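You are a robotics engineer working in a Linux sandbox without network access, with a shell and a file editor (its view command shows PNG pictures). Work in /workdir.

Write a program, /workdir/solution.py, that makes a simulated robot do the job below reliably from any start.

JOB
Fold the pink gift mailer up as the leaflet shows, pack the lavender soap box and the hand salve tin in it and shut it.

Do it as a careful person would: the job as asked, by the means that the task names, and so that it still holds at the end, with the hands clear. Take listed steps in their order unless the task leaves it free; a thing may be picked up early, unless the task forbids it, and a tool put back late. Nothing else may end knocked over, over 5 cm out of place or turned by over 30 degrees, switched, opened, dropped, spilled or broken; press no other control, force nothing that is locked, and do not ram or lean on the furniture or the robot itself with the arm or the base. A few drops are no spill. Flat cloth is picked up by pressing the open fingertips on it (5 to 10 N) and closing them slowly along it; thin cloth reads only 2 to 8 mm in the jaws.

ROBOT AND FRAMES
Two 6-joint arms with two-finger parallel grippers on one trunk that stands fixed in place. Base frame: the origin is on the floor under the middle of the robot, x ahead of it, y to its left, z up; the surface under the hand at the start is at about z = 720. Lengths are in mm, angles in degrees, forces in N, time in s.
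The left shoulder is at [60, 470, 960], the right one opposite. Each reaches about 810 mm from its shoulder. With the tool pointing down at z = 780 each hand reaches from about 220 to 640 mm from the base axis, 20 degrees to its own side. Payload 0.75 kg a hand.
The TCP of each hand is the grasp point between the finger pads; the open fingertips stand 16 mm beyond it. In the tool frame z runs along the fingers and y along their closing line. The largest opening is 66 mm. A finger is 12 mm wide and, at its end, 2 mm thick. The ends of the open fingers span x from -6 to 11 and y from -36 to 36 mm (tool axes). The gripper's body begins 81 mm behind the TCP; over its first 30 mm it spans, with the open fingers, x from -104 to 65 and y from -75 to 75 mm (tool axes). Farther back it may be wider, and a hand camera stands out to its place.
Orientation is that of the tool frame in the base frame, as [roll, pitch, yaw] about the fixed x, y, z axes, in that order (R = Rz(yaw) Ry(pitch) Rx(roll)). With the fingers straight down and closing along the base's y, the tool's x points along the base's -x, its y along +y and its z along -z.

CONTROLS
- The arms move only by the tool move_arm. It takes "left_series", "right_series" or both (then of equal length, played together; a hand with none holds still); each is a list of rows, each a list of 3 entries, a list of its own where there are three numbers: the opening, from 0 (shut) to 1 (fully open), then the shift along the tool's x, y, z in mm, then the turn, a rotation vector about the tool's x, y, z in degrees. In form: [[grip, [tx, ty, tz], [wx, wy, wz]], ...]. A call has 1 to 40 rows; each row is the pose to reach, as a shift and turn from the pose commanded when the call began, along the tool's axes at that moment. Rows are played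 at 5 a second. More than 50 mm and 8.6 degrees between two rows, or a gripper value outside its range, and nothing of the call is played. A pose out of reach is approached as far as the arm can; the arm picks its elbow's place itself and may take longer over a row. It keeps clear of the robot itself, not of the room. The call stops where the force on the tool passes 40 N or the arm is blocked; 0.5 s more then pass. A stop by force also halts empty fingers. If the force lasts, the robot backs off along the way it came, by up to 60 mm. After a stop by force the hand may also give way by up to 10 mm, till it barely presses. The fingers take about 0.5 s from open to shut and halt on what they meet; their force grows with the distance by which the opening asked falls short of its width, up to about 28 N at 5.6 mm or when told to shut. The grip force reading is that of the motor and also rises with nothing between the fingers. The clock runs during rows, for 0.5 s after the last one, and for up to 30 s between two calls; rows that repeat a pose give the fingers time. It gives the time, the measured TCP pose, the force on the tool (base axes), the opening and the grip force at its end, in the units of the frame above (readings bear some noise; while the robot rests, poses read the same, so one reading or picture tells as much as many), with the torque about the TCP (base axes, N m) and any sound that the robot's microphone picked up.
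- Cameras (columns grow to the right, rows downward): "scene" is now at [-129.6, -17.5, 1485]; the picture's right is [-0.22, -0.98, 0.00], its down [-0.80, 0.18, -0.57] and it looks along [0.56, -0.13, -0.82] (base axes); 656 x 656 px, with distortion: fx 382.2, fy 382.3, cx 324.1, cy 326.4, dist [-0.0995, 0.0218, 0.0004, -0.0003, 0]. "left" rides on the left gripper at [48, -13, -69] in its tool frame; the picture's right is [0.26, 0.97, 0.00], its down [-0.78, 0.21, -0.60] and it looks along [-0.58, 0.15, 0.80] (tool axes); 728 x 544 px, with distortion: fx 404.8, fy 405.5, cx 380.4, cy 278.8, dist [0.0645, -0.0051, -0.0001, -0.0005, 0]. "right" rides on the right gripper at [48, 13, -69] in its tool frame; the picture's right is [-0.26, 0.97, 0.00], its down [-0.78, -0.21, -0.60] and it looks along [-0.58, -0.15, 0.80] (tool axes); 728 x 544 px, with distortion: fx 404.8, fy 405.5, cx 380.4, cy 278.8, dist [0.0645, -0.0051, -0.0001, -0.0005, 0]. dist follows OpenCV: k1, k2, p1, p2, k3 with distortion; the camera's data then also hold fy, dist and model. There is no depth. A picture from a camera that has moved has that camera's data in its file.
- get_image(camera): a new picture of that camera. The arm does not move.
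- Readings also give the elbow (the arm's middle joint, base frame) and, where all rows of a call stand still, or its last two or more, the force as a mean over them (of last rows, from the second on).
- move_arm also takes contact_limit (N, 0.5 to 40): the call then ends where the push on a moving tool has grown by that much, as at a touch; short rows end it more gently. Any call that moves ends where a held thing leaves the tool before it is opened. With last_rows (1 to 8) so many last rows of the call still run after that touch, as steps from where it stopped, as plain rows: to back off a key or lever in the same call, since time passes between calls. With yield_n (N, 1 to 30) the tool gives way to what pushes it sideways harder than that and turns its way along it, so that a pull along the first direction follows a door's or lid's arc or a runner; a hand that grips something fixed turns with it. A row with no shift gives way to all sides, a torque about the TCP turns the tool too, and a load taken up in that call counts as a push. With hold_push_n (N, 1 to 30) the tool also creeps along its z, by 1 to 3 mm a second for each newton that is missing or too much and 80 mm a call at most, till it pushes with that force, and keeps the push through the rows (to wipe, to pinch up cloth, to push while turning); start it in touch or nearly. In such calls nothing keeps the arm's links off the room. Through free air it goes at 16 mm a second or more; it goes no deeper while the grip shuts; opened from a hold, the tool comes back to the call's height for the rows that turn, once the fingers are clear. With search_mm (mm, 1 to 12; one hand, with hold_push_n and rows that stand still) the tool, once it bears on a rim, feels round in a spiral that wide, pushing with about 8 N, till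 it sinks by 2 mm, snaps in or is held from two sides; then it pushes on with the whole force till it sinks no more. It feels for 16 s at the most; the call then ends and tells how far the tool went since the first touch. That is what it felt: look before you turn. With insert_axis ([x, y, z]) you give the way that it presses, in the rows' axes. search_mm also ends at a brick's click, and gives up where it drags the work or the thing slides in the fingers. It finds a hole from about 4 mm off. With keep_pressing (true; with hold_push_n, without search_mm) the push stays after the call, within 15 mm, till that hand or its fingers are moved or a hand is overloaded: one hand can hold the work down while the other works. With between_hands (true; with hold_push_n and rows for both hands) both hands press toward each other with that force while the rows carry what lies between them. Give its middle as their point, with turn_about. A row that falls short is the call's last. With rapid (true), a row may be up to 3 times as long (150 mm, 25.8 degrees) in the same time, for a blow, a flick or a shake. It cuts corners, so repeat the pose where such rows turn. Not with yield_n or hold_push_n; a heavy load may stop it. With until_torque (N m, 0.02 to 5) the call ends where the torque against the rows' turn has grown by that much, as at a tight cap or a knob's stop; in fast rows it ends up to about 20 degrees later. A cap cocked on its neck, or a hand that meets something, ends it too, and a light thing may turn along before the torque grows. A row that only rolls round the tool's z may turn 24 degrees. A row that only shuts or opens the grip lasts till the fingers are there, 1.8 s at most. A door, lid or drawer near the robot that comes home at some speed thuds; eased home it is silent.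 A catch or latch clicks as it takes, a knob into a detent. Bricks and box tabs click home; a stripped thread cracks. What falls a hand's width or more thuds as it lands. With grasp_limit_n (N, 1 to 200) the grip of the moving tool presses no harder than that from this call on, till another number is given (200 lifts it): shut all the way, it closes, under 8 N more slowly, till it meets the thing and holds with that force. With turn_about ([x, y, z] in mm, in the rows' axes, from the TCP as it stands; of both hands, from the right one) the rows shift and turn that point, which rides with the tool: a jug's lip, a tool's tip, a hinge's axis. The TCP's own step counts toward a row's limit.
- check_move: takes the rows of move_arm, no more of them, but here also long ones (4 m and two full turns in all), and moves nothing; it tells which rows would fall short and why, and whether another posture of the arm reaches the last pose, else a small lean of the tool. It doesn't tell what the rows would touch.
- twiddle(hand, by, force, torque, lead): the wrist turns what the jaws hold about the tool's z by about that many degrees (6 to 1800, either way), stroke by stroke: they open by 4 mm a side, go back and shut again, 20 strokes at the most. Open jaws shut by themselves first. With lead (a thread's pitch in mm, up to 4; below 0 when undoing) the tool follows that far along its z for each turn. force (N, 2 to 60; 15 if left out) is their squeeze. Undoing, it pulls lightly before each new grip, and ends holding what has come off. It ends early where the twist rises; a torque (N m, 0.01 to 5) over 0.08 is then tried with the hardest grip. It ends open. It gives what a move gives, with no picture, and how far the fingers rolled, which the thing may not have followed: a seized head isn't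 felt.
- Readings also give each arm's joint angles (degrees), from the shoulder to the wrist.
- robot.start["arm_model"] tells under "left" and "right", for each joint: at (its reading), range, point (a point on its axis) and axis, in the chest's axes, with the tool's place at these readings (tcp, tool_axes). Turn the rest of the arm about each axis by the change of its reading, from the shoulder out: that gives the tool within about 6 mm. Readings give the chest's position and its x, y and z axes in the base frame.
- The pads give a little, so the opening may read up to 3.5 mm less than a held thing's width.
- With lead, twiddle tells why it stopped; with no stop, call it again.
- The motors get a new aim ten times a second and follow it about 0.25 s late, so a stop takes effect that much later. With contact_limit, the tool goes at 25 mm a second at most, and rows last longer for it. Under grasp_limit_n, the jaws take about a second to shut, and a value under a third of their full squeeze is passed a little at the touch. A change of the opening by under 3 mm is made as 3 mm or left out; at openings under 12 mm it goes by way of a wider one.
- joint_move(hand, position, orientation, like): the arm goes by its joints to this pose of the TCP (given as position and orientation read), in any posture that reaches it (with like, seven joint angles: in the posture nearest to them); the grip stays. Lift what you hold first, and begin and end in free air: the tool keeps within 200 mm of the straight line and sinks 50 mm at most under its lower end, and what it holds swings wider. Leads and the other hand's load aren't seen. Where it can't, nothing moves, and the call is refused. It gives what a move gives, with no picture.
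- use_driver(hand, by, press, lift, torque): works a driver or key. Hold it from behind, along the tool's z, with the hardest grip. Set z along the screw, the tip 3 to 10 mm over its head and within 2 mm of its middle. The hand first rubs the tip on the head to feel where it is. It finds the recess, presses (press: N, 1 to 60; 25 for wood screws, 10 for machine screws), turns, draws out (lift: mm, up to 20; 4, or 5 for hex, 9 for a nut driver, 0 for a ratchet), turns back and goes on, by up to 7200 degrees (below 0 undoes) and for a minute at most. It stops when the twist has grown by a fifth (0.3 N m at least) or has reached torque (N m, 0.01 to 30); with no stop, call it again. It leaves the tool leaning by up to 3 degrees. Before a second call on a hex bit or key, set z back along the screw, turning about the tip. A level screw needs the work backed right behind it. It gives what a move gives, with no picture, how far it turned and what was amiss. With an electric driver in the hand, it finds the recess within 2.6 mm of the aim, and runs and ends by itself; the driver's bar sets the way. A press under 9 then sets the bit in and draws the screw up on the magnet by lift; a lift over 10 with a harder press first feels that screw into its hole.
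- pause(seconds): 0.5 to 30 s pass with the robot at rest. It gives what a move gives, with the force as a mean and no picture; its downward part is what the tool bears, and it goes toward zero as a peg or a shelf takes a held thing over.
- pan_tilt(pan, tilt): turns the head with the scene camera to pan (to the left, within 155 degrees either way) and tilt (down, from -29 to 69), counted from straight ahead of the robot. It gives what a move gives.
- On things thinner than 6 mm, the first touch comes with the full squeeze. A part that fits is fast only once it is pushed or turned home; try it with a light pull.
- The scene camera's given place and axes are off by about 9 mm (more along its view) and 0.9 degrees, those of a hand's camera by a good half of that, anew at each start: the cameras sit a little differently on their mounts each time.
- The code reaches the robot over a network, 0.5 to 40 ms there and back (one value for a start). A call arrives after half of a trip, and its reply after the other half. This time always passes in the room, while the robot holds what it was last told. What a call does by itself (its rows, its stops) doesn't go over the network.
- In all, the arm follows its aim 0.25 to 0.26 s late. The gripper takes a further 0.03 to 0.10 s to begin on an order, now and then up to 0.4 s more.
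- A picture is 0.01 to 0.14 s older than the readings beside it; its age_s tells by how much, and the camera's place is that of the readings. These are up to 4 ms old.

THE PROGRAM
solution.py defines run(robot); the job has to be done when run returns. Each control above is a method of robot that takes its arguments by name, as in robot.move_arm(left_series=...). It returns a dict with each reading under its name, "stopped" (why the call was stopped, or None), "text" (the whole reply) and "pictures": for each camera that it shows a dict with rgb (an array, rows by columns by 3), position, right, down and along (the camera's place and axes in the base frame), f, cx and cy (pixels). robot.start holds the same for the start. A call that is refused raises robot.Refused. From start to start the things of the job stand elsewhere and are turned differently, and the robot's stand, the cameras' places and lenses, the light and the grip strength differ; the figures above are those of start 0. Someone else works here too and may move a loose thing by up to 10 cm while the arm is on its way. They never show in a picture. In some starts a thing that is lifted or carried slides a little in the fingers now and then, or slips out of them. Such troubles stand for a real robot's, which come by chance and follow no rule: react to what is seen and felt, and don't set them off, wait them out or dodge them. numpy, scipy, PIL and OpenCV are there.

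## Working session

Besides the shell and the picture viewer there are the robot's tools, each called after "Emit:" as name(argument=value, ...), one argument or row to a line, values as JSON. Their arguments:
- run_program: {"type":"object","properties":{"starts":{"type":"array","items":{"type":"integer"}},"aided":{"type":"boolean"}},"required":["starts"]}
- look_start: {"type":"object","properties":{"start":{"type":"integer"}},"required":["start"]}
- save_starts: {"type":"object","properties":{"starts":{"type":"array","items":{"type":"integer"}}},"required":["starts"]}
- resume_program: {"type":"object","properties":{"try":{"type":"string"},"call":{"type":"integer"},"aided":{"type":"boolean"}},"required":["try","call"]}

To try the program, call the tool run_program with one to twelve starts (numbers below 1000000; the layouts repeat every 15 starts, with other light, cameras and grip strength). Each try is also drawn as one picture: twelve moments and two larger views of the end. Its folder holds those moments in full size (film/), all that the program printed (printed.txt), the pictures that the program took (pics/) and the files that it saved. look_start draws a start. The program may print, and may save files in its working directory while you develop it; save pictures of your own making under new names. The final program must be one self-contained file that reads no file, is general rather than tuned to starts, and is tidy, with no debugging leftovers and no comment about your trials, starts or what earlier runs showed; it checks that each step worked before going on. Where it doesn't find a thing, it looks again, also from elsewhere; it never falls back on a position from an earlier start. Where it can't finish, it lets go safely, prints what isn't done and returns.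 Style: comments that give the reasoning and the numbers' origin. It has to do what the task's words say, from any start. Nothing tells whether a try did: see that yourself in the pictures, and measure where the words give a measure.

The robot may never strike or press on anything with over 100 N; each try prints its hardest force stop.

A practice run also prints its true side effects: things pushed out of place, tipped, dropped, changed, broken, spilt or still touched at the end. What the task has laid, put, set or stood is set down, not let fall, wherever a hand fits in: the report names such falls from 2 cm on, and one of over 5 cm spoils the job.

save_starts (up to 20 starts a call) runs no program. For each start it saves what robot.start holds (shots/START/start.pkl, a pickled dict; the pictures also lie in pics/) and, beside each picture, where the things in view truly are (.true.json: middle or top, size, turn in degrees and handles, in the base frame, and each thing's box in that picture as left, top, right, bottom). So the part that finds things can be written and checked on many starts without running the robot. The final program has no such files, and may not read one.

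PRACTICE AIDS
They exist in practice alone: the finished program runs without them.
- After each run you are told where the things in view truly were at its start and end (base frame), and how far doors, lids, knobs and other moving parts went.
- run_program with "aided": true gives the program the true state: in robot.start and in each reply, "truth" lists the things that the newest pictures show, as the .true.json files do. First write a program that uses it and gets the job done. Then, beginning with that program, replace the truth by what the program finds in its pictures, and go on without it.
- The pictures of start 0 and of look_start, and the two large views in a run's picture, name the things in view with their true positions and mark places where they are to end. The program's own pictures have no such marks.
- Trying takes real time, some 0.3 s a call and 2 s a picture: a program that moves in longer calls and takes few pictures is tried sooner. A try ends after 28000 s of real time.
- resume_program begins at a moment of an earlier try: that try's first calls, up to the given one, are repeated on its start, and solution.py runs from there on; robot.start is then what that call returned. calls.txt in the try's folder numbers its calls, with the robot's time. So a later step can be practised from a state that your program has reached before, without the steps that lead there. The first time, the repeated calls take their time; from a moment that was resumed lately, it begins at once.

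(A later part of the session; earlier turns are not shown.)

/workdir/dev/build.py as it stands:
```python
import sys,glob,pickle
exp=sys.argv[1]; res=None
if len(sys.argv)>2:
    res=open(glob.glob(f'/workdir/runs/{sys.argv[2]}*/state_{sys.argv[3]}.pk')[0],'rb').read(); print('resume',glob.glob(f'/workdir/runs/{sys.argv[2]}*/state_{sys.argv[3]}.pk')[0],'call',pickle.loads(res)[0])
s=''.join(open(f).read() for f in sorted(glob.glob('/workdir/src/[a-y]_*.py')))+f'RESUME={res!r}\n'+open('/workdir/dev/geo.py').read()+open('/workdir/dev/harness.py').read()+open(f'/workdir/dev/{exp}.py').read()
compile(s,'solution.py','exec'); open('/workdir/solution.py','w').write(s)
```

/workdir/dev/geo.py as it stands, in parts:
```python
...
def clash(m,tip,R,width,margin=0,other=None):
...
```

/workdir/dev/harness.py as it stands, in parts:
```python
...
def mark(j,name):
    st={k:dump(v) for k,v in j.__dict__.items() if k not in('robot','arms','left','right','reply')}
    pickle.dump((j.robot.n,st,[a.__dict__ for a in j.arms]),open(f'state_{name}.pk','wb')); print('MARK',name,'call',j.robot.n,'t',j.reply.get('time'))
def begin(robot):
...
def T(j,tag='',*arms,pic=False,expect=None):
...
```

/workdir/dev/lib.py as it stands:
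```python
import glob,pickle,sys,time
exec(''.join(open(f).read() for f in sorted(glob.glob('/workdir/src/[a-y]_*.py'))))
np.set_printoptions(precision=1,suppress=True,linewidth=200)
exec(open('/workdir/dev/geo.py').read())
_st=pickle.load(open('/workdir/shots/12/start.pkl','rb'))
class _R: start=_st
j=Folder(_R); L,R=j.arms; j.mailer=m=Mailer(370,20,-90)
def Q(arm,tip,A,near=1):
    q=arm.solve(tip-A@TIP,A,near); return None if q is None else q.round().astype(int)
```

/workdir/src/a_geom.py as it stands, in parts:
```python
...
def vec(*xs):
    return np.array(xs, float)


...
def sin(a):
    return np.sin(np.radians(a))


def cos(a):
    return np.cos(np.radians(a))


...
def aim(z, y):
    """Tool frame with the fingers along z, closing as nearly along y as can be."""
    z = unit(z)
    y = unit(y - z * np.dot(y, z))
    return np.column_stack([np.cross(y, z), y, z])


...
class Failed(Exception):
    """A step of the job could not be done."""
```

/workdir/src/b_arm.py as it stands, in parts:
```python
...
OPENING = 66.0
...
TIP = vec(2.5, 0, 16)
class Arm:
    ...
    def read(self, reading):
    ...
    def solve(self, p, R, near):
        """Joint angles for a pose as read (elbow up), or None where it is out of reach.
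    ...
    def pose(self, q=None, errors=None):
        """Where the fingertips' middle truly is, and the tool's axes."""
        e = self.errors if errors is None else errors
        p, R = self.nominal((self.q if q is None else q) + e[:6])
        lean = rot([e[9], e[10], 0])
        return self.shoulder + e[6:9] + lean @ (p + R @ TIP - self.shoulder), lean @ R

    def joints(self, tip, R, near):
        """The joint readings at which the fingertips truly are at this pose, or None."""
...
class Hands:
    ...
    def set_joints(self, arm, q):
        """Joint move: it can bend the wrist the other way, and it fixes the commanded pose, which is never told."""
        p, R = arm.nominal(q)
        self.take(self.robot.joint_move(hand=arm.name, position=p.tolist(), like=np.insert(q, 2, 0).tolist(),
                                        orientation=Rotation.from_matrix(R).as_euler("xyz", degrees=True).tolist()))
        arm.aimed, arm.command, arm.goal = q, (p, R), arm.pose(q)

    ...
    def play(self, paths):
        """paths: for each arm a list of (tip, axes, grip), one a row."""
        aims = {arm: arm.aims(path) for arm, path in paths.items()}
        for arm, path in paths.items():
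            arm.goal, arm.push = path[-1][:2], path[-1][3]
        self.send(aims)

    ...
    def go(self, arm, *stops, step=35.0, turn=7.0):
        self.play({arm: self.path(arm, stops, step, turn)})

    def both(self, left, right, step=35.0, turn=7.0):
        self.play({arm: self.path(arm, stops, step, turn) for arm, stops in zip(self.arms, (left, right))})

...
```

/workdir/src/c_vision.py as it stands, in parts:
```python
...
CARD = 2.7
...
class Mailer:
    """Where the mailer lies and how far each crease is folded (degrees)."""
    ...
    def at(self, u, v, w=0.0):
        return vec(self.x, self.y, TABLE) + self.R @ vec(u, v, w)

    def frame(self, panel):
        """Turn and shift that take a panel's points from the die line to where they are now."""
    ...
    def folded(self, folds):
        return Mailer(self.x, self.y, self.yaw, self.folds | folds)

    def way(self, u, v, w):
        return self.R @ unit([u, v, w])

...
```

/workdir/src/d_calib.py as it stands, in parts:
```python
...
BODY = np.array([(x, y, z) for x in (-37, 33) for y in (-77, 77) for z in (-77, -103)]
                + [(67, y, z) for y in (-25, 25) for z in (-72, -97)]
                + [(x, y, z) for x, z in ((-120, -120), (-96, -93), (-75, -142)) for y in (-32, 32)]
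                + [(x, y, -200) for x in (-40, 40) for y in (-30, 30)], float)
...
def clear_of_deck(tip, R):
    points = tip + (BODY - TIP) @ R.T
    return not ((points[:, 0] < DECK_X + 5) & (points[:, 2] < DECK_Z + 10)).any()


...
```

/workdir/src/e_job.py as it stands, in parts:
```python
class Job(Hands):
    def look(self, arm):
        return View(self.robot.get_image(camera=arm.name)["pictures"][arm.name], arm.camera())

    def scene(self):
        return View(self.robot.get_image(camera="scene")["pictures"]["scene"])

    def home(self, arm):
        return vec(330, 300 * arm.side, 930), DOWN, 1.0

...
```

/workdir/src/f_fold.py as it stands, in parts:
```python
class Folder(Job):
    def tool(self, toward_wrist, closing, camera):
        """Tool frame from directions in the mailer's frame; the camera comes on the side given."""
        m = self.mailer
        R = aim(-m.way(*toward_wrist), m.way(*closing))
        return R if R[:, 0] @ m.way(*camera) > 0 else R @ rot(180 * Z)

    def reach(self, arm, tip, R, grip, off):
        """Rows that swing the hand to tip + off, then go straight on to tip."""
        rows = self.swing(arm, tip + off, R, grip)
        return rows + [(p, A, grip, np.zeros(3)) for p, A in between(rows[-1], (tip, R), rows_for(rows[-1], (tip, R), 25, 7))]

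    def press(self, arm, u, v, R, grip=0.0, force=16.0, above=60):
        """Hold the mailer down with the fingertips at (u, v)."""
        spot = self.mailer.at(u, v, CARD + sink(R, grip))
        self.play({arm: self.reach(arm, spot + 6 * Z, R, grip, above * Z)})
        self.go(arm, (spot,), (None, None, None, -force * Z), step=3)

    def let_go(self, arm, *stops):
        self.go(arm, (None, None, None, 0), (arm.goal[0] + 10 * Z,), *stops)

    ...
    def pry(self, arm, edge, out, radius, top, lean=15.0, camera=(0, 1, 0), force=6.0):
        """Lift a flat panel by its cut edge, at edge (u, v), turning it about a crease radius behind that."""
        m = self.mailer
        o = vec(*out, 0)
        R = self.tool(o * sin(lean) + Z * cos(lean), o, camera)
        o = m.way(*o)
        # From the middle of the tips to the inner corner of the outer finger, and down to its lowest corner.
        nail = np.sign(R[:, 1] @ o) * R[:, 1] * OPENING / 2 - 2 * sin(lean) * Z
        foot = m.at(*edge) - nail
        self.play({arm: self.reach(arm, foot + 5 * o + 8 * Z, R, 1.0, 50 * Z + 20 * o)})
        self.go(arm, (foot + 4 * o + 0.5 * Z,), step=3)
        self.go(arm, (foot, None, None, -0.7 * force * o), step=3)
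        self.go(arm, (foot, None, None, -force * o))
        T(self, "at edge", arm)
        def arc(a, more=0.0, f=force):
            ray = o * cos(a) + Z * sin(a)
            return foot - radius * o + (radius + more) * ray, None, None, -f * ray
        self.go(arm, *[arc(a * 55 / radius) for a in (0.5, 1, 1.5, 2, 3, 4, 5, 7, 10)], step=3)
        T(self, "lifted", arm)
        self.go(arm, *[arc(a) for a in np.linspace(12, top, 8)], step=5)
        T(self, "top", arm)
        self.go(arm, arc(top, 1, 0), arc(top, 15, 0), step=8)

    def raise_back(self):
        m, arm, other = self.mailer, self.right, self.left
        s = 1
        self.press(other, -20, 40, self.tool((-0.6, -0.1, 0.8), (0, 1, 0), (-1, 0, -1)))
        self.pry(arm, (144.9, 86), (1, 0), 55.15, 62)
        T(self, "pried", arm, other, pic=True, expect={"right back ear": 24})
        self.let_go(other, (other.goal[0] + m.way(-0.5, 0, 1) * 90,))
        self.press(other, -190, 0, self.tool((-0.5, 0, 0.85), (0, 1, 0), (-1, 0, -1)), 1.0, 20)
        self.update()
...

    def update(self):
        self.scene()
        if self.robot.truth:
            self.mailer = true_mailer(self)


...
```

```bash
cd /workdir && cat > /tmp/a.py <<'E'
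exec(open('/workdir/dev/lib.py').read())
def grasp(m,wall,ear,az,flip):
    A,t=m.folded({"back":wall,"right back ear":ear}).frame("right back ear")
    d=vec(cos(az),sin(az),0)
    return t+A@vec(112,90,CARD/2), aim(-A@d,A@Z*flip)
for az in (35,40,45):
  for flip,br in ((1,-1),(-1,1)):
        print('az',az,'flip',flip,'br',br)
        near=br; s=''
        for x,wall,ear in [(295,12,50),(295,50,30),(295,90,5),(370,90,5),(370,120,-10),(370,140,-25),(370,160,-40),(370,177,-50)]:
            M=Mailer(x,25,-90); tip,A=grasp(M,wall,ear,az,flip)
            q=R.solve(tip-A@TIP,A,near); near=q
            low=(tip+(BODY-TIP)@A.T)[:,2].min()-720
            s+=f' {q[3:].round().astype(int)}{low:.0f}'+('' if clear_of_deck(tip,A) else 'D')+str([c for c in clash(M.folded({"back":wall,"right back ear":ear}),tip,A,3,3) if 'right back ear' not in c] or '')
        print(' '.join(s.split()))
E
python3 /tmp/a.py
```

```text
az 35 flip 1 br -1
[-131 -65 169]34 [-96 -37 101]41 [-64 -43 24]30 [-81 -42 39]30 [-66 -40 -6]25 [-61 -32 -32]24 [-34 -21 -74]32 [ 13 -26 -128]16
az 35 flip -1 br 1
[ 49 64 168]36 [85 37 99]37 [116 43 23]10 [100 43 38]10 [113 40 -6]11 [118 32 -32]20 [144 21 -73]32 [ 12 -25 52]20
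az 40 flip 1 br -1
[-133 -72 172]29 [-108 -40 112]46 [-70 -36 31]39 [-88 -38 47]39 [-64 -33 -6]32 [-52 -27 -39]28 [-14 -21 -92]28 [ 24 -31 -136]10
az 40 flip -1 br 1
[ 47 71 171]32 [ 73 39 111]43 [111 37 30]26['cube/right wing:2'] [92 38 46]26['cube/right wing:2'] [115 34 -6]22['cube/right wing:2'] [127 27 -38]25 [164 21 -91]30 [ 23 -30 44]14
az 45 flip 1 br -1
[-135 -79 174]24 [-118 -43 122]51 [-78 -31 41]49 [-98 -34 58]49 [-63 -27 -5]38 [-40 -22 -48]32 [ 5 -23 -107]25 [ 33 -36 -142]4
az 45 flip -1 br 1
[ 45 78 173]27 [ 63 43 121]48['cube/right wing:-0'] [103 31 39]40['cube/right wing:-4'] [83 34 56]40['cube/right wing:-4'] [117 27 -6]33['cube/right wing:-4'] [139 22 -47]30['cube/right wing:-2'] [ 4 -23 73]26 [ 32 -36 38]9
```

```bash
cd /workdir && python3 - <<'E'
s=open('src/f_fold.py').read()
a=s.index('    def raise_back(self):'); b=s.index('    def update(self):')
new='''    def hold_flap(self, arm):
        """Hold the mailer by the flat side wall on this hand's side; open fingers keep it from turning."""
        s = -arm.side
        self.press(arm, 180 * s, 0, self.tool((0.5 * s, 0, 0.85), (0, 1, 0), (s, 0, -1)), 1.0, 20)

    def bend_wrist(self, arm, tip, R, sign):
        q = arm.joints(tip, R, sign)
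        if q is None:
            raise Failed(f"the {arm.name} hand cannot reach {np.round(tip)}")
        self.set_joints(arm, q)

    def raise_back(self):
        m, arm, other = self.mailer, self.right, self.left
        self.press(other, -20, 40, self.tool((-0.6, -0.1, 0.8), (0, 1, 0), (-1, 0, -1)))
        self.pry(arm, (144.9, 86), (1, 0), 55.15, 62)
        T(self, "pried", arm, other, expect={"right back ear": 24})
        self.let_go(other, (other.goal[0] + m.way(-0.5, 0, 1) * 90,))
        self.hold_flap(other)
        self.update()
        m = self.mailer
        def grasp(m, wall, under=0.0, back=0.0, ear=None):
            ear = np.interp(wall, (12, 100, 177), (50, 0, -50)) if ear is None else ear
            R, t = m.folded({"back": wall, "right back ear": ear}).frame("right back ear")
            d = vec(cos(30), sin(30), 0)
            return t + R @ (vec(112, 90, CARD / 2 + under) + back * d), aim(-R @ d, R @ Z)
        R = grasp(m, 12)[1]
        lower = -np.sign(R[2, 1]) * R[:, 1] * 0.5 * OPENING / 2
        low = m.at(112, 90, 5)
        start = low + 50 * m.way(cos(30), sin(30), 0) - lower
        self.go(arm, (arm.goal[0] + vec(0, -120, 120),))
        self.bend_wrist(arm, start + vec(-30, -90, 140), R, -1)
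        self.play({arm: self.reach(arm, start, R, 0.5, 50 * Z)})
        self.go(arm, (low - lower,), step=8)
        self.go(arm, (grasp(m, 4, 8)[0], None, 0.3), (*grasp(m, 12), 0.0), (None, None, 0.0), step=4)
        T(self, "pinched", arm, expect={"right back ear": 50, "back": 12})
        self.go(arm, *[grasp(m, a) for a in range(20, 101, 10)], step=8)
        self.let_go(other, (other.goal[0] + m.way(-0.5, 0, 1) * 120,))
        T(self, "free", arm, pic=True, expect={"back": 100})
        m = self.mailer = Mailer(*WORK)
        self.go(arm, grasp(m, 100), step=8)
        T(self, "carried", arm, pic=True, expect={"back": 100})
        for walls in ((110, 120, 130), (140, 150), (160, 170), (177, 180)):
            self.go(arm, *[grasp(m, a) for a in walls], step=6)
            T(self, f"rolled {walls[-1]}", arm, pic=True, expect={"back": walls[-1], "right back ear": np.interp(walls[-1], (100, 177), (0, -50))})
        self.go(arm, *[grasp(m, a) for a in range(170, 99, -10)], grasp(m, 90, ear=15), step=10)
        self.go(arm, (None, None, 0.5), grasp(m, 90, 0, 60, 15))
        T(self, "released", arm, pic=True, expect={"back": 90})
        self.go(arm, (arm.goal[0] + vec(0, -60, 100),))
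        self.bend_wrist(arm, *self.home(arm)[:2], 1)

    def raise_front(self):
        arm, other = self.left, self.right
        self.hold_flap(other)
        self.update()
        m = self.mailer
        self.pry(arm, (40, -121.9), (0, -1), 62.8, 95, camera=(-1, 0, 0))
        T(self, "pried", arm, other, pic=True, expect={"front": 46})
        def push(a, radius=48.0, off=0.0, force=1.0):
            lean = np.interp(a, (90, 150), (15, 30))
            R = self.tool((0, -sin(lean), cos(lean)), (0, 1, 0), (-1, 0, 0))
            A, t = m.folded({"front": a}).frame("front")
            tip = t + A @ vec(40, -59.1 - radius, -off) + np.sign(R[:, 1] @ m.way(0, 1, 0)) * R[:, 1] * 15
            return tip, R, 30 / OPENING, force * spring(a, 180) / radius * A[:, 2]
        self.go(arm, (m.at(40, -112, 75), None, 30 / OPENING), (m.at(40, -103, 35),), step=15)
        T(self, "behind", arm, pic=True, expect={"front": 46})
        for angles in ((50, 60, 70, 80, 90), range(100, 151, 10), (160, 170, 178, 178)):
            self.go(arm, *[push(a) for a in angles], step=8)
            T(self, f"pushed {angles[-1]}", arm, other, pic=True, expect={"front": angles[-1]})
        self.go(arm, *[push(a, force=0) for a in (160, 140, 120, 100, 80)], (arm.goal[0] + m.way(0, -0.4, 1) * 140,), step=15)
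        T(self, "front", arm, other, pic=True, expect={"front": 90})

'''
s=s[:a]+new+s[b:]
s=s.replace('class Folder(Job):','''WORK = (372.0, 15.0, -90.0)


def spring(angle, length):
    """Torque (N mm) of a crease of this length while it is folded to this angle."""
    return 0.0138 * length * min(angle, 12 + 0.44 * (angle - 12))


class Folder(Job):''')
open('src/f_fold.py','w').write(s)
E
cat > dev/e9.py <<'E'
def run(robot):
    j=begin(robot); 
    j.raise_back(); mark(j,'back'); j.raise_front(); mark(j,'front')
E
python3 dev/build.py e9 021 sq && python3 dev/dry.py
```

```text
resume /workdir/runs/021_start5/state_sq.pk call 38
[44] at edge: | r q [ 46 38 99 16 31 -144] f+/right back ear:-1 f+/table:-0
[45] lifted: | r q [ 46 37 99 15 33 -143]
[46] top: | r q [ 48 35 93 12 40 -137]
[47] pried: | r q [ 48 33 94 12 41 -137] | l q [ 50 42 103 76 22 -119] f+/floor:-0 f-/floor:-0
[56] pinched: | r q [ 34 45 93 -126 -53 163] f+/right back ear:-1 f-/right back ear:-1
[58] free: | r q [ 38 40 127 -50 -51 -1] f+/right back ear:-1 f-/right back ear:-1
[59] carried: | r q [ 29 46 107 -76 -49 18] f+/right back ear:-1 f-/right back ear:-1
[60] rolled 130: | r q [ 32 43 109 -76 -43 -15] f+/right back ear:-1 f-/right back ear:-1
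[61] rolled 150: | r q [ 37 39 113 -67 -32 -42] f+/right back ear:-1 f-/right back ear:-1
[62] rolled 170: | r q [ 45 37 117 -29 -22 -92] f+/right back ear:-1 f-/right back ear:-1
[63] rolled 180: | r q [ 49 38 119 0 -26 -123] f+/right back ear:-1 f-/right back ear:-1
[65] released: | r q [ 26 35 122 -65 -48 22]
MARK back call 67 t 54.39999999999999
  DRY deck left [264. -25. 770.]
  DRY deck left [270. -25. 754.]
  DRY deck left [277. -25. 737.]
  DRY deck left [277. -25. 735.]
  DRY deck left [278. -25. 732.]
  DRY deck left [278. -25. 730.]
  DRY deck left [280. -25. 729.]
  DRY deck left [282. -25. 729.]
  DRY deck left [282. -25. 729.]
[74] at edge: | l q [ 73 52 71 -21 54 -9] f-/front:-1 f-/table:0
  DRY deck left [282. -25. 730.]
  DRY deck left [282. -25. 730.]
  DRY deck left [282. -25. 730.]
  DRY deck left [282. -25. 731.]
  DRY deck left [282. -25. 732.]
  DRY deck left [282. -25. 733.]
  DRY deck left [282. -25. 734.]
  DRY deck left [282. -25. 736.]
  DRY deck left [283. -25. 739.]
[75] lifted: | l q [ 73 51 71 -21 55 -10]
  DRY deck left [283. -25. 742.]
  DRY deck left [285. -25. 746.]
  DRY deck left [286. -25. 750.]
  DRY deck left [287. -25. 754.]
[76] top: | l q [ 66 51 59 -19 64 -20] d405/OTHER d405:7
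[77] pried: | l q [ 66 50 59 -19 66 -21] d405/OTHER d405:12 | r q [ 33 35 115 63 27 -117] f+/right inner:0 f-/right inner:0 d405/OTHER d405:15
  DRY deck left [266. -25. 768.]
  DRY deck left [269. -25. 755.]
[78] behind: | l q [ 74 49 72 -21 57 -9]
  DRY deck left [276. -25. 757.]
  DRY deck left [282. -25. 758.]
[79] pushed 90: | l q [ 68 51 64 -20 61 -17] f-/front:0 d405/OTHER d405:15 | r q [ 33 35 115 63 27 -117] f+/right inner:0 f-/right inner:0 d405/OTHER d405:15
[80] pushed 150: | l q [ 69 54 66 -39 54 -3] f-/front:0 d405/OTHER d405:8 | r q [ 33 35 115 63 27 -117] f+/right inner:0 f-/right inner:0 d405/OTHER d405:9
[81] pushed 178: | l q [ 69 57 65 -39 52 -3] f-/front:-1 d405/OTHER d405:10 | r q [ 33 35 115 63 27 -117] f+/right inner:0 f-/right inner:0 d405/OTHER d405:10
[82] front: | l q [ 69 43 60 -18 72 -19] | r q [ 33 35 115 63 27 -117] f+/right inner:0 f-/right inner:0
MARK front call 82 t 89.0
dry ok, time 89
```

```bash
cd /workdir && sed -i 's/self.press(arm, 180 \* s, 0, self.tool((0.5 \* s, 0, 0.85)/self.press(arm, 185 * s, 0, self.tool((0.64 * s, 0, 0.77)/; s/^WORK = (372.0/WORK = (376.0/' src/f_fold.py && python3 dev/build.py e9 021 sq && python3 dev/dry.py | grep -E 'DRY|OTHER|ok|FAIL'
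```

```text
resume /workdir/runs/021_start5/state_sq.pk call 38
  DRY deck left [268. -25. 770.]
  DRY deck left [274. -25. 754.]
  DRY deck left [281. -25. 737.]
  DRY deck left [281. -25. 735.]
  DRY deck left [282. -25. 732.]
  DRY deck left [282. -25. 730.]
  DRY deck left [284. -25. 729.]
  DRY deck left [286. -25. 729.]
  DRY deck left [286. -25. 729.]
  DRY deck left [286. -25. 730.]
  DRY deck left [286. -25. 730.]
  DRY deck left [286. -25. 730.]
  DRY deck left [286. -25. 731.]
  DRY deck left [286. -25. 732.]
  DRY deck left [286. -25. 733.]
  DRY deck left [286. -25. 734.]
  DRY deck left [286. -25. 736.]
  DRY deck left [287. -25. 739.]
  DRY deck left [287. -25. 742.]
  DRY deck left [289. -25. 746.]
  DRY deck left [290. -25. 750.]
[76] top: | l q [ 65 51 59 -19 65 -21] d405/OTHER d405:18
  DRY deck left [270. -25. 768.]
  DRY deck left [273. -25. 755.]
  DRY deck left [280. -25. 757.]
[80] pushed 150: | l q [ 69 54 66 -39 54 -4] f-/front:0 d405/OTHER d405:19 | r q [ 28 37 118 81 34 -139] f+/right inner:0 f-/right inner:0 d405/OTHER d405:18
[81] pushed 178: | l q [ 68 57 64 -39 53 -3] f-/front:-1 | r q [ 28 37 118 81 34 -139] f+/right inner:0 f-/right inner:0 d405/OTHER d405:13
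dry ok, time 90
```

Emit:
resume_program(
  try="runs/021_start5",
  call=38,
  aided=true,
)

```text
start 5: the program crashed; ended at 89 s after 16 calls; force stops 1, the hardest at 43 N; side effects: gift mailer left inner is still touched; picture: runs/022_start5/film.png
truly, at the start (base frame, mm): pink gift mailer middle [302.0, -43.0, 721.0], turned -125.0 degrees; lavender soap box middle [311.0, -372.0, 733.0], turned -88.0 degrees; pink gift mailer inside top [306.0, -45.0, 723.0], turned -125.0 degrees; hand salve tin middle [404.0, -375.0, 732.0], turned -92.0 degrees; pink gift mailer left outer wall middle [374.0, 59.0, 721.0], turned to -0.0 degrees (shut 90.0, open 0.0); pink gift mailer back wall middle [376.0, -95.0, 721.0], turned to -0.0 degrees (shut 90.0, open 0.0); pink gift mailer left back ear middle [442.0, 1.0, 721.0], turned to 0.0 degrees (shut 90.0, open 0.0); pink gift mailer left wall top middle [394.0, 88.0, 721.0], turned to 0.0 degrees (shut 90.0, open 0.0); pink gift mailer front wall middle [229.0, 9.0, 721.0], turned to 0.0 degrees (shut 90.0, open 0.0); pink gift mailer left front ear middle [296.0, 103.0, 721.0], turned to -0.0 degrees (shut 90.0, open 0.0); pink gift mailer left inner wall middle [414.0, 116.0, 721.0], turned to 0.0 degrees (shut 90.0, open 0.0); pink gift mailer left lid wing middle [510.0, -61.0, 721.0], turned to 0.0 degrees (shut 90.0, open 0.0); pink gift mailer lid middle [449.0, -146.0, 721.0], turned to -0.0 degrees (shut 90.0, open 0.0); pink gift mailer right outer wall middle [230.0, -145.0, 721.0], turned to -0.0 degrees (shut 90.0, open 0.0); pink gift mailer right back ear middle [308.0, -189.0, 721.0], turned to 0.0 degrees (shut 90.0, open 0.0); outer shower door middle [168.0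, -645.0, 944.0], slid to 0.0 (shut 0.0, open 580.0)
truly, at the end (base frame, mm): pink gift mailer middle [303.0, 14.0, 722.0], turned -95.0 degrees; lavender soap box middle [311.0, -372.0, 733.0], turned -88.0 degrees; pink gift mailer inside top [307.0, 13.0, 723.0], turned -95.0 degrees; hand salve tin middle [404.0, -375.0, 732.0], turned -92.0 degrees; pink gift mailer left inner wall middle [321.0, 207.0, 721.0], turned to 0.2 degrees (shut 90.0, open 0.0); pink gift mailer left wall top middle [318.0, 173.0, 722.0], turned to -0.2 degrees (shut 90.0, open 0.0); pink gift mailer left outer wall middle [314.0, 138.0, 722.0], turned to 0.0 degrees (shut 90.0, open 0.0); pink gift mailer right back ear middle [381.0, -107.0, 734.0], turned to 27.2 degrees (shut 90.0, open 0.0); pink gift mailer left front ear middle [225.0, 137.0, 722.0], turned to 0.0 degrees (shut 90.0, open 0.0); pink gift mailer right lid wing middle [473.0, -108.0, 722.0], turned to 0.0 degrees (shut 90.0, open 0.0); pink gift mailer left back ear middle [402.0, 121.0, 722.0], turned to 0.0 degrees (shut 90.0, open 0.0); pink gift mailer right wall top middle [288.0, -146.0, 722.0], turned to 0.1 degrees (shut 90.0, open 0.0); pink gift mailer right inner wall middle [285.0, -180.0, 722.0], turned to 0.0 degrees (shut 90.0, open 0.0); pink gift mailer right outer wall middle [291.0, -111.0, 722.0], turned to 0.0 degrees (shut 90.0, open 0.0); pink gift mailer back wall middle [393.0, 5.0, 721.0], turned to -0.0 degrees (shut 90.0, open 0.0); pink gift mailer lid middle [482.0, -3.0, 721.0], turned to 0.0 degrees (shut 90.0, open 0.0)
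truly, parts that move: pink gift mailer left outer wall turns from 90 (shut) to 0 (open) degrees: -0 at the start, -0 to -0 on the way, 0 at the end; pink gift mailer back wall turns from 90 (shut) to 0 (open) degrees: -0 at the start, -0 to -0 on the way, -0 at the end; pink gift mailer left back ear turns from 90 (shut) to 0 (open) degrees: 0 at the start, 0 to 0 on the way, 0 at the end; pink gift mailer left wall top turns from 90 (shut) to 0 (open) degrees: 0 at the start, -0.2 to 0.1 on the way, -0.2 at the end; pink gift mailer front wall turns from 90 (shut) to 0 (open) degrees: 0 at the start, 0 to 0 on the way, 0 at the end; pink gift mailer left front ear turns from 90 (shut) to 0 (open) degrees: -0 at the start, -0 to -0 on the way, 0 at the end; pink gift mailer left inner wall turns from 90 (shut) to 0 (open) degrees: 0 at the start, 0 to 0.2 on the way, 0.2 at the end; pink gift mailer left lid wing turns from 90 (shut) to 0 (open) degrees: 0 at the start, 0 to 0 on the way, 0 at the end
[44] at edge: | off [1.1 0.7] -0.1 | r miss [0 0 0] F [15 -2 6] w 66 f+/right back ear:-2 f+/table:0
[45] lifted: rbe=7 | off [1.1 0.7] -0.1 | r miss [ 0 0 -2] F [10 1 -2] w 66 f+/right back ear:-2
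[46] top: rbe=61 | off [0.9 0.9] 0.3 | r miss [ 1 0 -1] F [ 9 -1 7] w 66 f+/right back ear:-1
[47] pried: rbe=27 | off [0.9 0.9] 0.3 | r miss [ 2 -1 0] F [-4 2 -2] w 66 | l miss [-1 2 1] F [-4 -2 18] w 0 f+/floor:1 f-/floor:1
   MSG 54 stops so far: 1, the hardest at 43 N
   MSG 54 stopped in row 5 (left hand): the force on the tool passed its limit at 43 N (the readings are from after the stop); the commanded pose is now the measured one
Traceback (most recent call last):
  File "solution.py", line 892, in run
    j.raise_back(); mark(j,'back'); j.raise_front(); mark(j,'front')
    ~~~~~~~~~~~~^^
  File "solution.py", line 723, in raise_back
    self.play({arm: self.reach(arm, start, R, 0.5, 50 * Z)})
    ~~~~~~~~~^^^^^^^^^^^^^^^^^^^^^^^^^^^^^^^^^^^^^^^^^^^^^^^
  File "solution.py", line 259, in play
    self.send(aims)
    ~~~~~~~~~^^^^^^
  File "solution.py", line 252, in send
    raise Failed("a move was stopped: " + str(self.reply["stopped"]))
<run_path>.Failed: a move was stopped: stopped in row 5 (left hand): the force on the tool passed its limit at 43 N (the readings are from after the stop); the commanded pose is now the measured one
```

```bash
cd /workdir && python3 - <<'E'
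s=open('src/f_fold.py').read()
s=s.replace('''        self.go(arm, (spot,), (None, None, None, -force * Z), step=3)
''','''        self.go(arm, (spot,), (None, None, None, -6 * Z), step=3)
        T(self, "touch", arm)
        self.go(arm, (vec(*spot[:2], arm.pose()[0][2]), None, None, -force * Z), step=3)
        T(self, "press", arm)
''').replace('(s, 0, -1)), 1.0, 20)','(s, 0, -1)), 1.0, 15)').replace('force=16.0','force=14.0').replace('T(self, "pinched", arm,','T(self, "pinched", arm, other,')
s=s.replace('(376.0,','(380.0,')
open('src/f_fold.py','w').write(s)
E
python3 dev/build.py e9 021 sq; sed -n 45,56p runs/022_start5/calls.txt | cut -c1-200
```

```text
resume /workdir/runs/021_start5/state_sq.pk call 38
45 71.0 s move_arm
46 74.6 s move_arm
47 75.7 s move_arm
48 77.6 s move_arm
49 79.8 s move_arm
50 81.5 s move_arm
51 81.5 s get_image
52 83.1 s move_arm
53 87.8 s joint_move
54 89.2 s move_arm
```

Emit:
resume_program(
  try="runs/021_start5",
  call=38,
  aided=true,
)

```text
start 5: the program ran to its end; ended at 158 s after 47 calls; force stops 0; side effects: gift mailer right inner is still touched; picture: runs/023_start5/film.png
truly, at the start (base frame, mm): pink gift mailer middle [302.0, -43.0, 721.0], turned -125.0 degrees; lavender soap box middle [311.0, -372.0, 733.0], turned -88.0 degrees; pink gift mailer inside top [306.0, -45.0, 723.0], turned -125.0 degrees; hand salve tin middle [404.0, -375.0, 732.0], turned -92.0 degrees; pink gift mailer left outer wall middle [374.0, 59.0, 721.0], turned to -0.0 degrees (shut 90.0, open 0.0); pink gift mailer back wall middle [376.0, -95.0, 721.0], turned to -0.0 degrees (shut 90.0, open 0.0); pink gift mailer left back ear middle [442.0, 1.0, 721.0], turned to 0.0 degrees (shut 90.0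, open 0.0); pink gift mailer left wall top middle [394.0, 88.0, 721.0], turned to 0.0 degrees (shut 90.0, open 0.0); pink gift mailer front wall middle [229.0, 9.0, 721.0], turned to 0.0 degrees (shut 90.0, open 0.0); pink gift mailer left front ear middle [296.0, 103.0, 721.0], turned to -0.0 degrees (shut 90.0, open 0.0); pink gift mailer left inner wall middle [414.0, 116.0, 721.0], turned to 0.0 degrees (shut 90.0, open 0.0); pink gift mailer left lid wing middle [510.0, -61.0, 721.0], turned to 0.0 degrees (shut 90.0, open 0.0); pink gift mailer lid middle [449.0, -146.0, 721.0], turned to -0.0 degrees (shut 90.0, open 0.0); pink gift mailer right outer wall middle [230.0, -145.0, 721.0], turned to -0.0 degrees (shut 90.0, open 0.0); pink gift mailer right back ear middle [308.0, -189.0, 721.0], turned to 0.0 degrees (shut 90.0, open 0.0); outer shower door middle [168.0, -645.0, 944.0], slid to 0.0 (shut 0.0, open 580.0)
truly, at the end (base frame, mm): pink gift mailer middle [439.0, 4.0, 722.0], turned -120.0 degrees; lavender soap box middle [311.0, -372.0, 733.0], turned -88.0 degrees; pink gift mailer inside top [442.0, 2.0, 723.0], turned -120.0 degrees; hand salve tin middle [404.0, -375.0, 732.0], turned -92.0 degrees; pink gift mailer right inner wall middle [342.0, -164.0, 721.0], turned to 0.2 degrees (shut 90.0, open 0.0); pink gift mailer right wall top middle [359.0, -134.0, 721.0], turned to -0.1 degrees (shut 90.0, open 0.0); pink gift mailer right back ear middle [442.0, -131.0, 750.0], turned to -11.6 degrees (shut 90.0, open 0.0); pink gift mailer right outer wall middle [377.0, -104.0, 722.0], turned to -0.0 degrees (shut 90.0, open 0.0); pink gift mailer right lid wing middle [456.0, -127.0, 841.0], turned to 0.7 degrees (shut 90.0, open 0.0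); pink gift mailer right front ear middle [304.0, -52.0, 722.0], turned to 1.0 degrees (shut 90.0, open 0.0); pink gift mailer lid middle [508.0, -35.0, 840.0], turned to 0.1 degrees (shut 90.0, open 0.0); pink gift mailer front wall middle [361.0, 49.0, 722.0], turned to 0.9 degrees (shut 90.0, open 0.0); pink gift mailer tuck flap middle [521.0, -43.0, 924.0], turned to 0.0 degrees (shut 90.0, open 0.0); pink gift mailer back wall middle [495.0, -28.0, 753.0], turned to 80.0 degrees (shut 90.0, open 0.0); bamboo gift tray middle [356.0, -374.0, 725.0], turned -92.0 degrees; pink gift mailer left lid wing middle [561.0, 56.0, 841.0], turned to 0.0 degrees (shut 90.0, open 0.0)
truly, parts that move: pink gift mailer left outer wall turns from 90 (shut) to 0 (open) degrees: -0 at the start, -0 to 1.6 on the way, 0.2 at the end; pink gift mailer back wall turns from 90 (shut) to 0 (open) degrees: -0 at the start, -0 to 151.5 on the way, 80 at the end; pink gift mailer left back ear turns from 90 (shut) to 0 (open) degrees: 0 at the start, -32 to 0.5 on the way, -16 at the end; pink gift mailer left wall top turns from 90 (shut) to 0 (open) degrees: 0 at the start, -0.2 to 1.1 on the way, 0.6 at the end; pink gift mailer front wall turns from 90 (shut) to 0 (open) degrees: 0 at the start, 0 to 5.8 on the way, 0.9 at the end; pink gift mailer left front ear turns from 90 (shut) to 0 (open) degrees: -0 at the start, -0 to 1.5 on the way, 0.4 at the end; pink gift mailer left inner wall turns from 90 (shut) to 0 (open) degrees: 0 at the start, 0 to 1 on the way, 0.8 at the end; pink gift mailer left lid wing turns from 90 (shut) to 0 (open) degrees: 0 at the start, 0 to 0 on the way, 0 at the end
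 miss [-2 2 -0] F [ 1 -2 18] w 66 f+/left inner:-2 f-/left inner:-3
[60] free: B=99 lO=2? | off [ 1.3 -2.7] -1.1 tilt 1 z 723.0 | r miss [-5 -4 3] F [-1 -0 2] w 2 f+/right back ear:-1 f-/right back ear:1
[61] carried: B=99 rbe=9 lO=2? | off [ 15.5 -17.6] 9.6 tilt 1 z 723.0 | r miss [-1 -3 0] F [ 1 -3 3] w 2 f+/right back ear:-0 f-/right back ear:-0
[62] rolled 130: F=2 B=127 rbe=-14 lO=2? | off [ 9.5 -11.1] 6.7 tilt 2 z 723.0 | r miss [-1 0 1] F [-1 2 -2] w 2 f+/right back ear:-2 f-/right back ear:1
[63] rolled 150: F=4 B=140 rbe=-29 lO=2? | off [ 7.1 -8.8] 4.9 tilt 4 z 726.0 | r miss [-1 2 6] F [-1 2 1] w 2 f+/right back ear:-4
[64] rolled 170: F=6 B=147 rbe=-38 lO=2? | off [ 3.8 -13.8] 7.9 tilt 6 z 728.0 | r miss [-4 8 14] F [-2 3 6] w 4 f+/right back ear:-4
[65] rolled 180: F=4 B=152 rfe=2 rbe=-45 lbe=-32 rO=3 lO=2? | off [ 3.2 -20.4] 10.6 tilt 5 z 729.0 | r miss [-6 9 15] F [-4 3 10] w 4 f+/right back ear:-2 f-/right back ear:-0
[67] released: B=81 rbe=-12 lbe=-32? | off [ 5.3 41.7] -25.6 | r miss [-0 2 0] F [-1 1 -3] w 33
MARK back call 69 t 121.1
[71] touch: B=81 rbe=-12 lbe=-32? | off [ 5.1 42. ] -25.8 | r miss [ 1 -0 0] F [ 0 -3 10] w 66 f+/right inner:1
[72] press: B=81 rbe=-12 lbe=-32? | off [ 5.1 42. ] -25.8 | r miss [ 1 -0 -0] F [-0 -4 20] w 66 f+/right inner:0
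[77] at edge: B=80 rbe=-12 lbe=-32? | off [-0.6 14.2] -3.6 | l miss [-10 12 2] F [-3 -6 0] w 66 f-/front:-2
[78] lifted: F=3 B=80 rbe=-12 lbe=-32? rT=2 rI=2 | off [-0.4 17.5] -4.3 tilt 3 z 731.0 | l miss [-11 14 2] F [-0 -1 -2] w 66
[79] top: B=80 rbe=-12 lbe=-32? | off [-0.8 17.9] -4.3 | l miss [ -1 -9 -12] F [-4 -5 0] w 66
[80] pried: B=80 rbe=-12 lbe=-32? | off [-0.9 18. ] -4.3 | l miss [ 0 -0 2] F [-0 -0 -2] w 66 | r miss [ 1 3 -0] F [ 2 -2 19] w 66 f+/right inner:1
[81] behind: B=80 rbe=-12 lbe=-32? | off [-0.8 17.9] -4.3 | l miss [-1 0 1] F [-2 -2 2] w 30
[82] pushed 90: B=80 rbe=-12 lbe=-32? | off [-0.8 17.9] -4.3 | l miss [-5 6 1] F [-2 -5 2] w 30 | r miss [ 1 3 -0] F [ 2 -3 20] w 66 f+/right inner:1
[83] pushed 150: B=80 rbe=-12 lbe=-16 | off [-0.8 17.9] -4.3 | l miss [-8 1 -4] F [1 2 2] w 30 | r miss [ 1 3 -0] F [ 2 -2 19] w 66 f+/right inner:1
[84] pushed 178: B=80 rbe=-12 lbe=-16 | off [-0.8 17.9] -4.3 | l miss [-5 -1 -0] F [-5 -7 10] w 30 f-/floor:1 | r miss [ 1 3 -0] F [ 1 -1 18] w 66 f+/right inner:0
[85] front: B=80 rbe=-12 lbe=-16? | off [-0.9 18. ] -4.3 | l miss [ 2 -0 0] F [-0 -1 -1] w 30 | r miss [ 1 3 -0] F [ 2 -2 19] w 66 f+/right inner:0
MARK front call 85 t 158.2
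```

```bash
cd /workdir && python3 - <<'E'
s=open('src/f_fold.py').read()
a=s.index('        self.let_go(other, (other.goal[0] + m.way(-0.5, 0, 1) * 120,))'); b=s.index('        for walls in ((110')
s=s[:a]+'''        T(self, "up", arm, other, expect={"back": 100})
        to = Mailer(*WORK)
        self.go(other, (None, None, None, -5 * Z))
        spot, R = m.R.T @ (other.goal[0] - m.at(0, 0)), m.R.T @ other.goal[1]
        steps = m.toward(to, 6)
        self.both([(b.at(*spot), b.R @ R, None, -5 * Z + 3 * X) for b in steps], [grasp(b, 100) for b in steps])
        T(self, "carried", arm, other, expect={"back": 100})
        self.go(other, (other.pose()[0], None, None, 0), (None, None, None, -15 * Z))
        self.mailer = to
        self.update()
        m = self.mailer
        print(m.x, m.y, m.yaw)
'''+s[b:]
s=s.replace('''        self.go(arm, (arm.goal[0] + vec(0, -60, 100),))
''','''        self.go(arm, (arm.goal[0] + vec(0, -60, 100),))
        self.let_go(other, (other.goal[0] + m.way(-0.5, 0, 1) * 120,))
''')
s=s.replace('''        T(self, "touch", arm)
''','').replace('''        T(self, "press", arm)
''','').replace('''        T(self, "at edge", arm)
''','').replace('''        T(self, "lifted", arm)
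''','').replace('''        self.hold_flap(other)
        self.update()
        m = self.mailer
        self.pry(arm, (40''','''        self.update()
        self.hold_flap(other)
        m = self.mailer
        self.pry(arm, (40''')
open('src/f_fold.py','w').write(s)
s=open('src/c_vision.py').read()
s=s.replace('''    def way(self, u, v, w):''','''    def toward(self, to, step):
        """Places on the way to another, about step mm apart at the side walls."""
        d = vec(to.x - self.x, to.y - self.y, to.yaw - self.yaw)
        n = int(max(np.hypot(*d[:2]), 2 * abs(d[2])) / step) + 1
        return [Mailer(*(vec(self.x, self.y, self.yaw) + d * k / n), self.folds) for k in range(1, n + 1)]

    def way(self, u, v, w):''')
open('src/c_vision.py','w').write(s)
E
python3 dev/build.py e9 021 sq; python3 dev/dry.py | grep -E 'DRY|OTHER|ok|FAIL'
```

```text
resume /workdir/runs/021_start5/state_sq.pk call 38
  DRY deck left [272. -25. 770.]
  DRY deck left [278. -25. 754.]
  DRY deck left [285. -25. 737.]
  DRY deck left [285. -25. 735.]
  DRY deck left [286. -25. 732.]
  DRY deck left [286. -25. 730.]
  DRY deck left [288. -25. 729.]
  DRY deck left [290. -25. 729.]
  DRY deck left [290. -25. 729.]
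  DRY deck left [290. -25. 730.]
  DRY deck left [290. -25. 730.]
  DRY deck left [290. -25. 730.]
  DRY deck left [290. -25. 731.]
  DRY deck left [290. -25. 732.]
  DRY deck left [290. -25. 733.]
  DRY deck left [290. -25. 734.]
[82] top: | l q [ 65 52 58 -19 65 -21] d405/OTHER d405:18
  DRY deck left [274. -25. 768.]
  DRY deck left [277. -25. 755.]
[86] pushed 150: | l q [ 68 55 65 -39 54 -4] f-/front:0 d405/OTHER d405:19 | r q [ 28 37 117 80 34 -138] f+/right inner:0 f-/right inner:0 d405/OTHER d405:18
[87] pushed 178: | l q [ 68 58 63 -39 53 -4] f-/front:-1 | r q [ 28 37 117 80 34 -138] f+/right inner:0 f-/right inner:0 d405/OTHER d405:13
dry ok, time 93
```

Emit:
resume_program(
  try="runs/021_start5",
  call=38,
  aided=true,
)

```text
start 5: the program ran to its end; ended at 161 s after 50 calls; force stops 0; side effects: gift mailer right inner is still touched; picture: runs/024_start5/film.png
truly, at the start (base frame, mm): pink gift mailer middle [302.0, -43.0, 721.0], turned -125.0 degrees; lavender soap box middle [311.0, -372.0, 733.0], turned -88.0 degrees; pink gift mailer inside top [306.0, -45.0, 723.0], turned -125.0 degrees; hand salve tin middle [404.0, -375.0, 732.0], turned -92.0 degrees; pink gift mailer left outer wall middle [374.0, 59.0, 721.0], turned to -0.0 degrees (shut 90.0, open 0.0); pink gift mailer back wall middle [376.0, -95.0, 721.0], turned to -0.0 degrees (shut 90.0, open 0.0); pink gift mailer left back ear middle [442.0, 1.0, 721.0], turned to 0.0 degrees (shut 90.0, open 0.0); pink gift mailer left wall top middle [394.0, 88.0, 721.0], turned to 0.0 degrees (shut 90.0, open 0.0); pink gift mailer front wall middle [229.0, 9.0, 721.0], turned to 0.0 degrees (shut 90.0, open 0.0); pink gift mailer left front ear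 middle [296.0, 103.0, 721.0], turned to -0.0 degrees (shut 90.0, open 0.0); pink gift mailer left inner wall middle [414.0, 116.0, 721.0], turned to 0.0 degrees (shut 90.0, open 0.0); pink gift mailer left lid wing middle [510.0, -61.0, 721.0], turned to 0.0 degrees (shut 90.0, open 0.0); pink gift mailer lid middle [449.0, -146.0, 721.0], turned to -0.0 degrees (shut 90.0, open 0.0); pink gift mailer right outer wall middle [230.0, -145.0, 721.0], turned to -0.0 degrees (shut 90.0, open 0.0); pink gift mailer right back ear middle [308.0, -189.0, 721.0], turned to 0.0 degrees (shut 90.0, open 0.0); outer shower door middle [168.0, -645.0, 944.0], slid to 0.0 (shut 0.0, open 580.0)
truly, at the end (base frame, mm): pink gift mailer middle [372.0, 9.0, 722.0], turned -90.0 degrees; lavender soap box middle [311.0, -372.0, 733.0], turned -88.0 degrees; pink gift mailer inside top [376.0, 9.0, 723.0], turned -90.0 degrees; hand salve tin middle [404.0, -375.0, 732.0], turned -92.0 degrees; pink gift mailer right inner wall middle [372.0, -185.0, 721.0], turned to 0.1 degrees (shut 90.0, open 0.0); pink gift mailer right wall top middle [372.0, -151.0, 721.0], turned to -0.1 degrees (shut 90.0, open 0.0); pink gift mailer right outer wall middle [372.0, -116.0, 722.0], turned to -0.0 degrees (shut 90.0, open 0.0); pink gift mailer right back ear middle [434.0, -107.0, 752.0], turned to 0.5 degrees (shut 90.0, open 0.0); pink gift mailer right front ear middle [283.0, -107.0, 722.0], turned to 1.3 degrees (shut 90.0, open 0.0); pink gift mailer right lid wing middle [445.0, -97.0, 842.0], turned to 0.0 degrees (shut 90.0, open 0.0); pink gift mailer tuck flap middle [455.0, 9.0, 926.0], turned to 0.0 degrees (shut 90.0, open 0.0); pink gift mailer lid middle [445.0, 9.0, 841.0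], turned to -0.0 degrees (shut 90.0, open 0.0); bamboo gift tray middle [356.0, -374.0, 725.0], turned -92.0 degrees; pink gift mailer front wall middle [282.0, 9.0, 722.0], turned to 0.2 degrees (shut 90.0, open 0.0); pink gift mailer back wall middle [435.0, 9.0, 753.0], turned to 83.4 degrees (shut 90.0, open 0.0); pink gift mailer left lid wing middle [445.0, 114.0, 842.0], turned to 0.0 degrees (shut 90.0, open 0.0)
truly, parts that move: pink gift mailer left outer wall turns from 90 (shut) to 0 (open) degrees: -0 at the start, -4.4 to 1.6 on the way, 0 at the end; pink gift mailer back wall turns from 90 (shut) to 0 (open) degrees: -0 at the start, -0 to 153 on the way, 83.4 at the end; pink gift mailer left back ear turns from 90 (shut) to 0 (open) degrees: 0 at the start, -37.9 to 0.5 on the way, -19 at the end; pink gift mailer left wall top turns from 90 (shut) to 0 (open) degrees: 0 at the start, -0.3 to 1.4 on the way, -0 at the end; pink gift mailer front wall turns from 90 (shut) to 0 (open) degrees: 0 at the start, 0 to 0.2 on the way, 0.2 at the end; pink gift mailer left front ear turns from 90 (shut) to 0 (open) degrees: -0 at the start, -0 to 1.4 on the way, 1.1 at the end; pink gift mailer left inner wall turns from 90 (shut) to 0 (open) degrees: 0 at the start, 0 to 2.3 on the way, 0 at the end; pink gift mailer left lid wing turns from 90 (shut) to 0 (open) degrees: 0 at the start, 0 to 0 on the way, 0 at the end
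 back ear:-3 | l miss [-3 1 -0] F [-0 -4 21] w 66 f+/left inner:-2 f-/left inner:-3
[59] up: B=99 | off [ 1.2 -2.6] -1.2 tilt 2 z 724.0 | r miss [-6 -3 4] F [-4 1 1] w 2 f+/right back ear:-1 f-/right back ear:1 | l miss [-2 2 0] F [ 1 -1 19] w 66 f+/left inner:-1 f-/left inner:-2
[61] carried: B=99 | off [ 0.9 74.6] 5.6 | r miss [-0 -3 -1] F [ 1 -3 2] w 2 f+/right back ear:-0 f-/right back ear:-0 | l miss [-2 2 1] F [ 0 -5 6] w 66
375.24105031186093 8.41494836778883 -89.3580164896816
[64] rolled 130: B=128 rbe=-20 lO=-4 lI=2 | off [ 0.5 -2.8] -1.0 tilt 1 z 725.0 | r miss [-5 -4 -0] F [-4 3 -4] w 2 f+/right back ear:-2 f-/right back ear:1
[65] rolled 150: B=142 rbe=-30 lbe=-9 | off [ 0.7 -3.8] -1.0 tilt 1 z 723.0 | r miss [-4 -3 1] F [-5 3 -3] w 4 f+/right back ear:-2
[66] rolled 170: B=149 rbe=-34 lbe=-24 | off [ 1.1 -4.8] -1.5 | r miss [1 2 2] F [-3 4 -2] w 7 f+/right back ear:-2 f-/right back ear:-1
[67] rolled 180: B=153 rbe=-44 lbe=-38 lO=-4 lI=2 | off [ 1.1 -4.8] -1.5 tilt 1 z 723.0 | r miss [-0 6 7] F [ 2 -1 11] w 9 f+/right back ear:0 f-/right back ear:-3
[69] released: B=91? lbe=-19 | off [ 1. -3.7] -1.0 | r miss [-0 1 -1] F [ 0 2 -2] w 33
MARK back call 72 t 123.5
   MSG 77 left hand out of reach, approached as far as the arm can: row 19 (row 19: the arm would meet the robot's body; short by 15.0 mm and 0.0 degrees)
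   MSG 78 left hand out of reach, approached as far as the arm can: row 2 (row 2: the arm would meet the robot's body; short by 5.0 mm and 0.0 degrees)
[82] top: B=83 lbe=-19? | off [-0.1 -0. ] -0.0 | l miss [ -3 -21 28] F [-6 -3 -1] w 66
[83] pried: B=83 lbe=-19? | off [-0.1 -0. ] -0.0 | l miss [ 2 -13 40] F [ 0 -1 -2] w 66 | r miss [-1 0 -0] F [-0 -3 19] w 66 f+/right inner:0 f-/right inner:0
[84] behind: B=83 lbe=-19? | off [-0.1 -0. ] 0.0 | l miss [ 0 -13 37] F [-4 -1 0] w 30
[85] pushed 90: B=83 lbe=-19? | off [-0.1 -0. ] -0.0 | l miss [-6 0 38] F [-6 -2 0] w 30 | r miss [-1 0 -0] F [-1 -2 19] w 66 f+/right inner:0 f-/right inner:1
[86] pushed 150: B=83 lbe=-19? | off [-0.1 -0. ] 0.0 | l miss [-9 -3 34] F [-0 0 1] w 30 | r miss [-1 0 -0] F [-1 -2 19] w 66 f+/right inner:0 f-/right inner:1
[87] pushed 178: B=83 lbe=-19 | off [-0.1 -0. ] 0.0 | l miss [ -7 -11 31] F [-4 -1 1] w 30 | r miss [-1 0 -0] F [ 0 -3 18] w 66 f+/right inner:0 f-/right inner:1
[88] front: B=83 lbe=-19? | off [-0.1 -0. ] -0.0 | l miss [ 2 -13 39] F [ 1 -0 -1] w 30 | r miss [-0 0 -0] F [-0 -3 19] w 66 f+/right inner:0 f-/right inner:1
MARK front call 88 t 161.2
```

```bash
cd /workdir && cat > dev/e10.py <<'E'
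def run(robot):
    j=begin(robot); j.scene(); j.look(j.left); j.look(j.right); print({k:(v['centre'],v.get('now')) for k,v in j.robot.truth.items() if 'now' in v})
E
python3 dev/build.py e10 021 sq
```

```text
resume /workdir/runs/021_start5/state_sq.pk call 38
```

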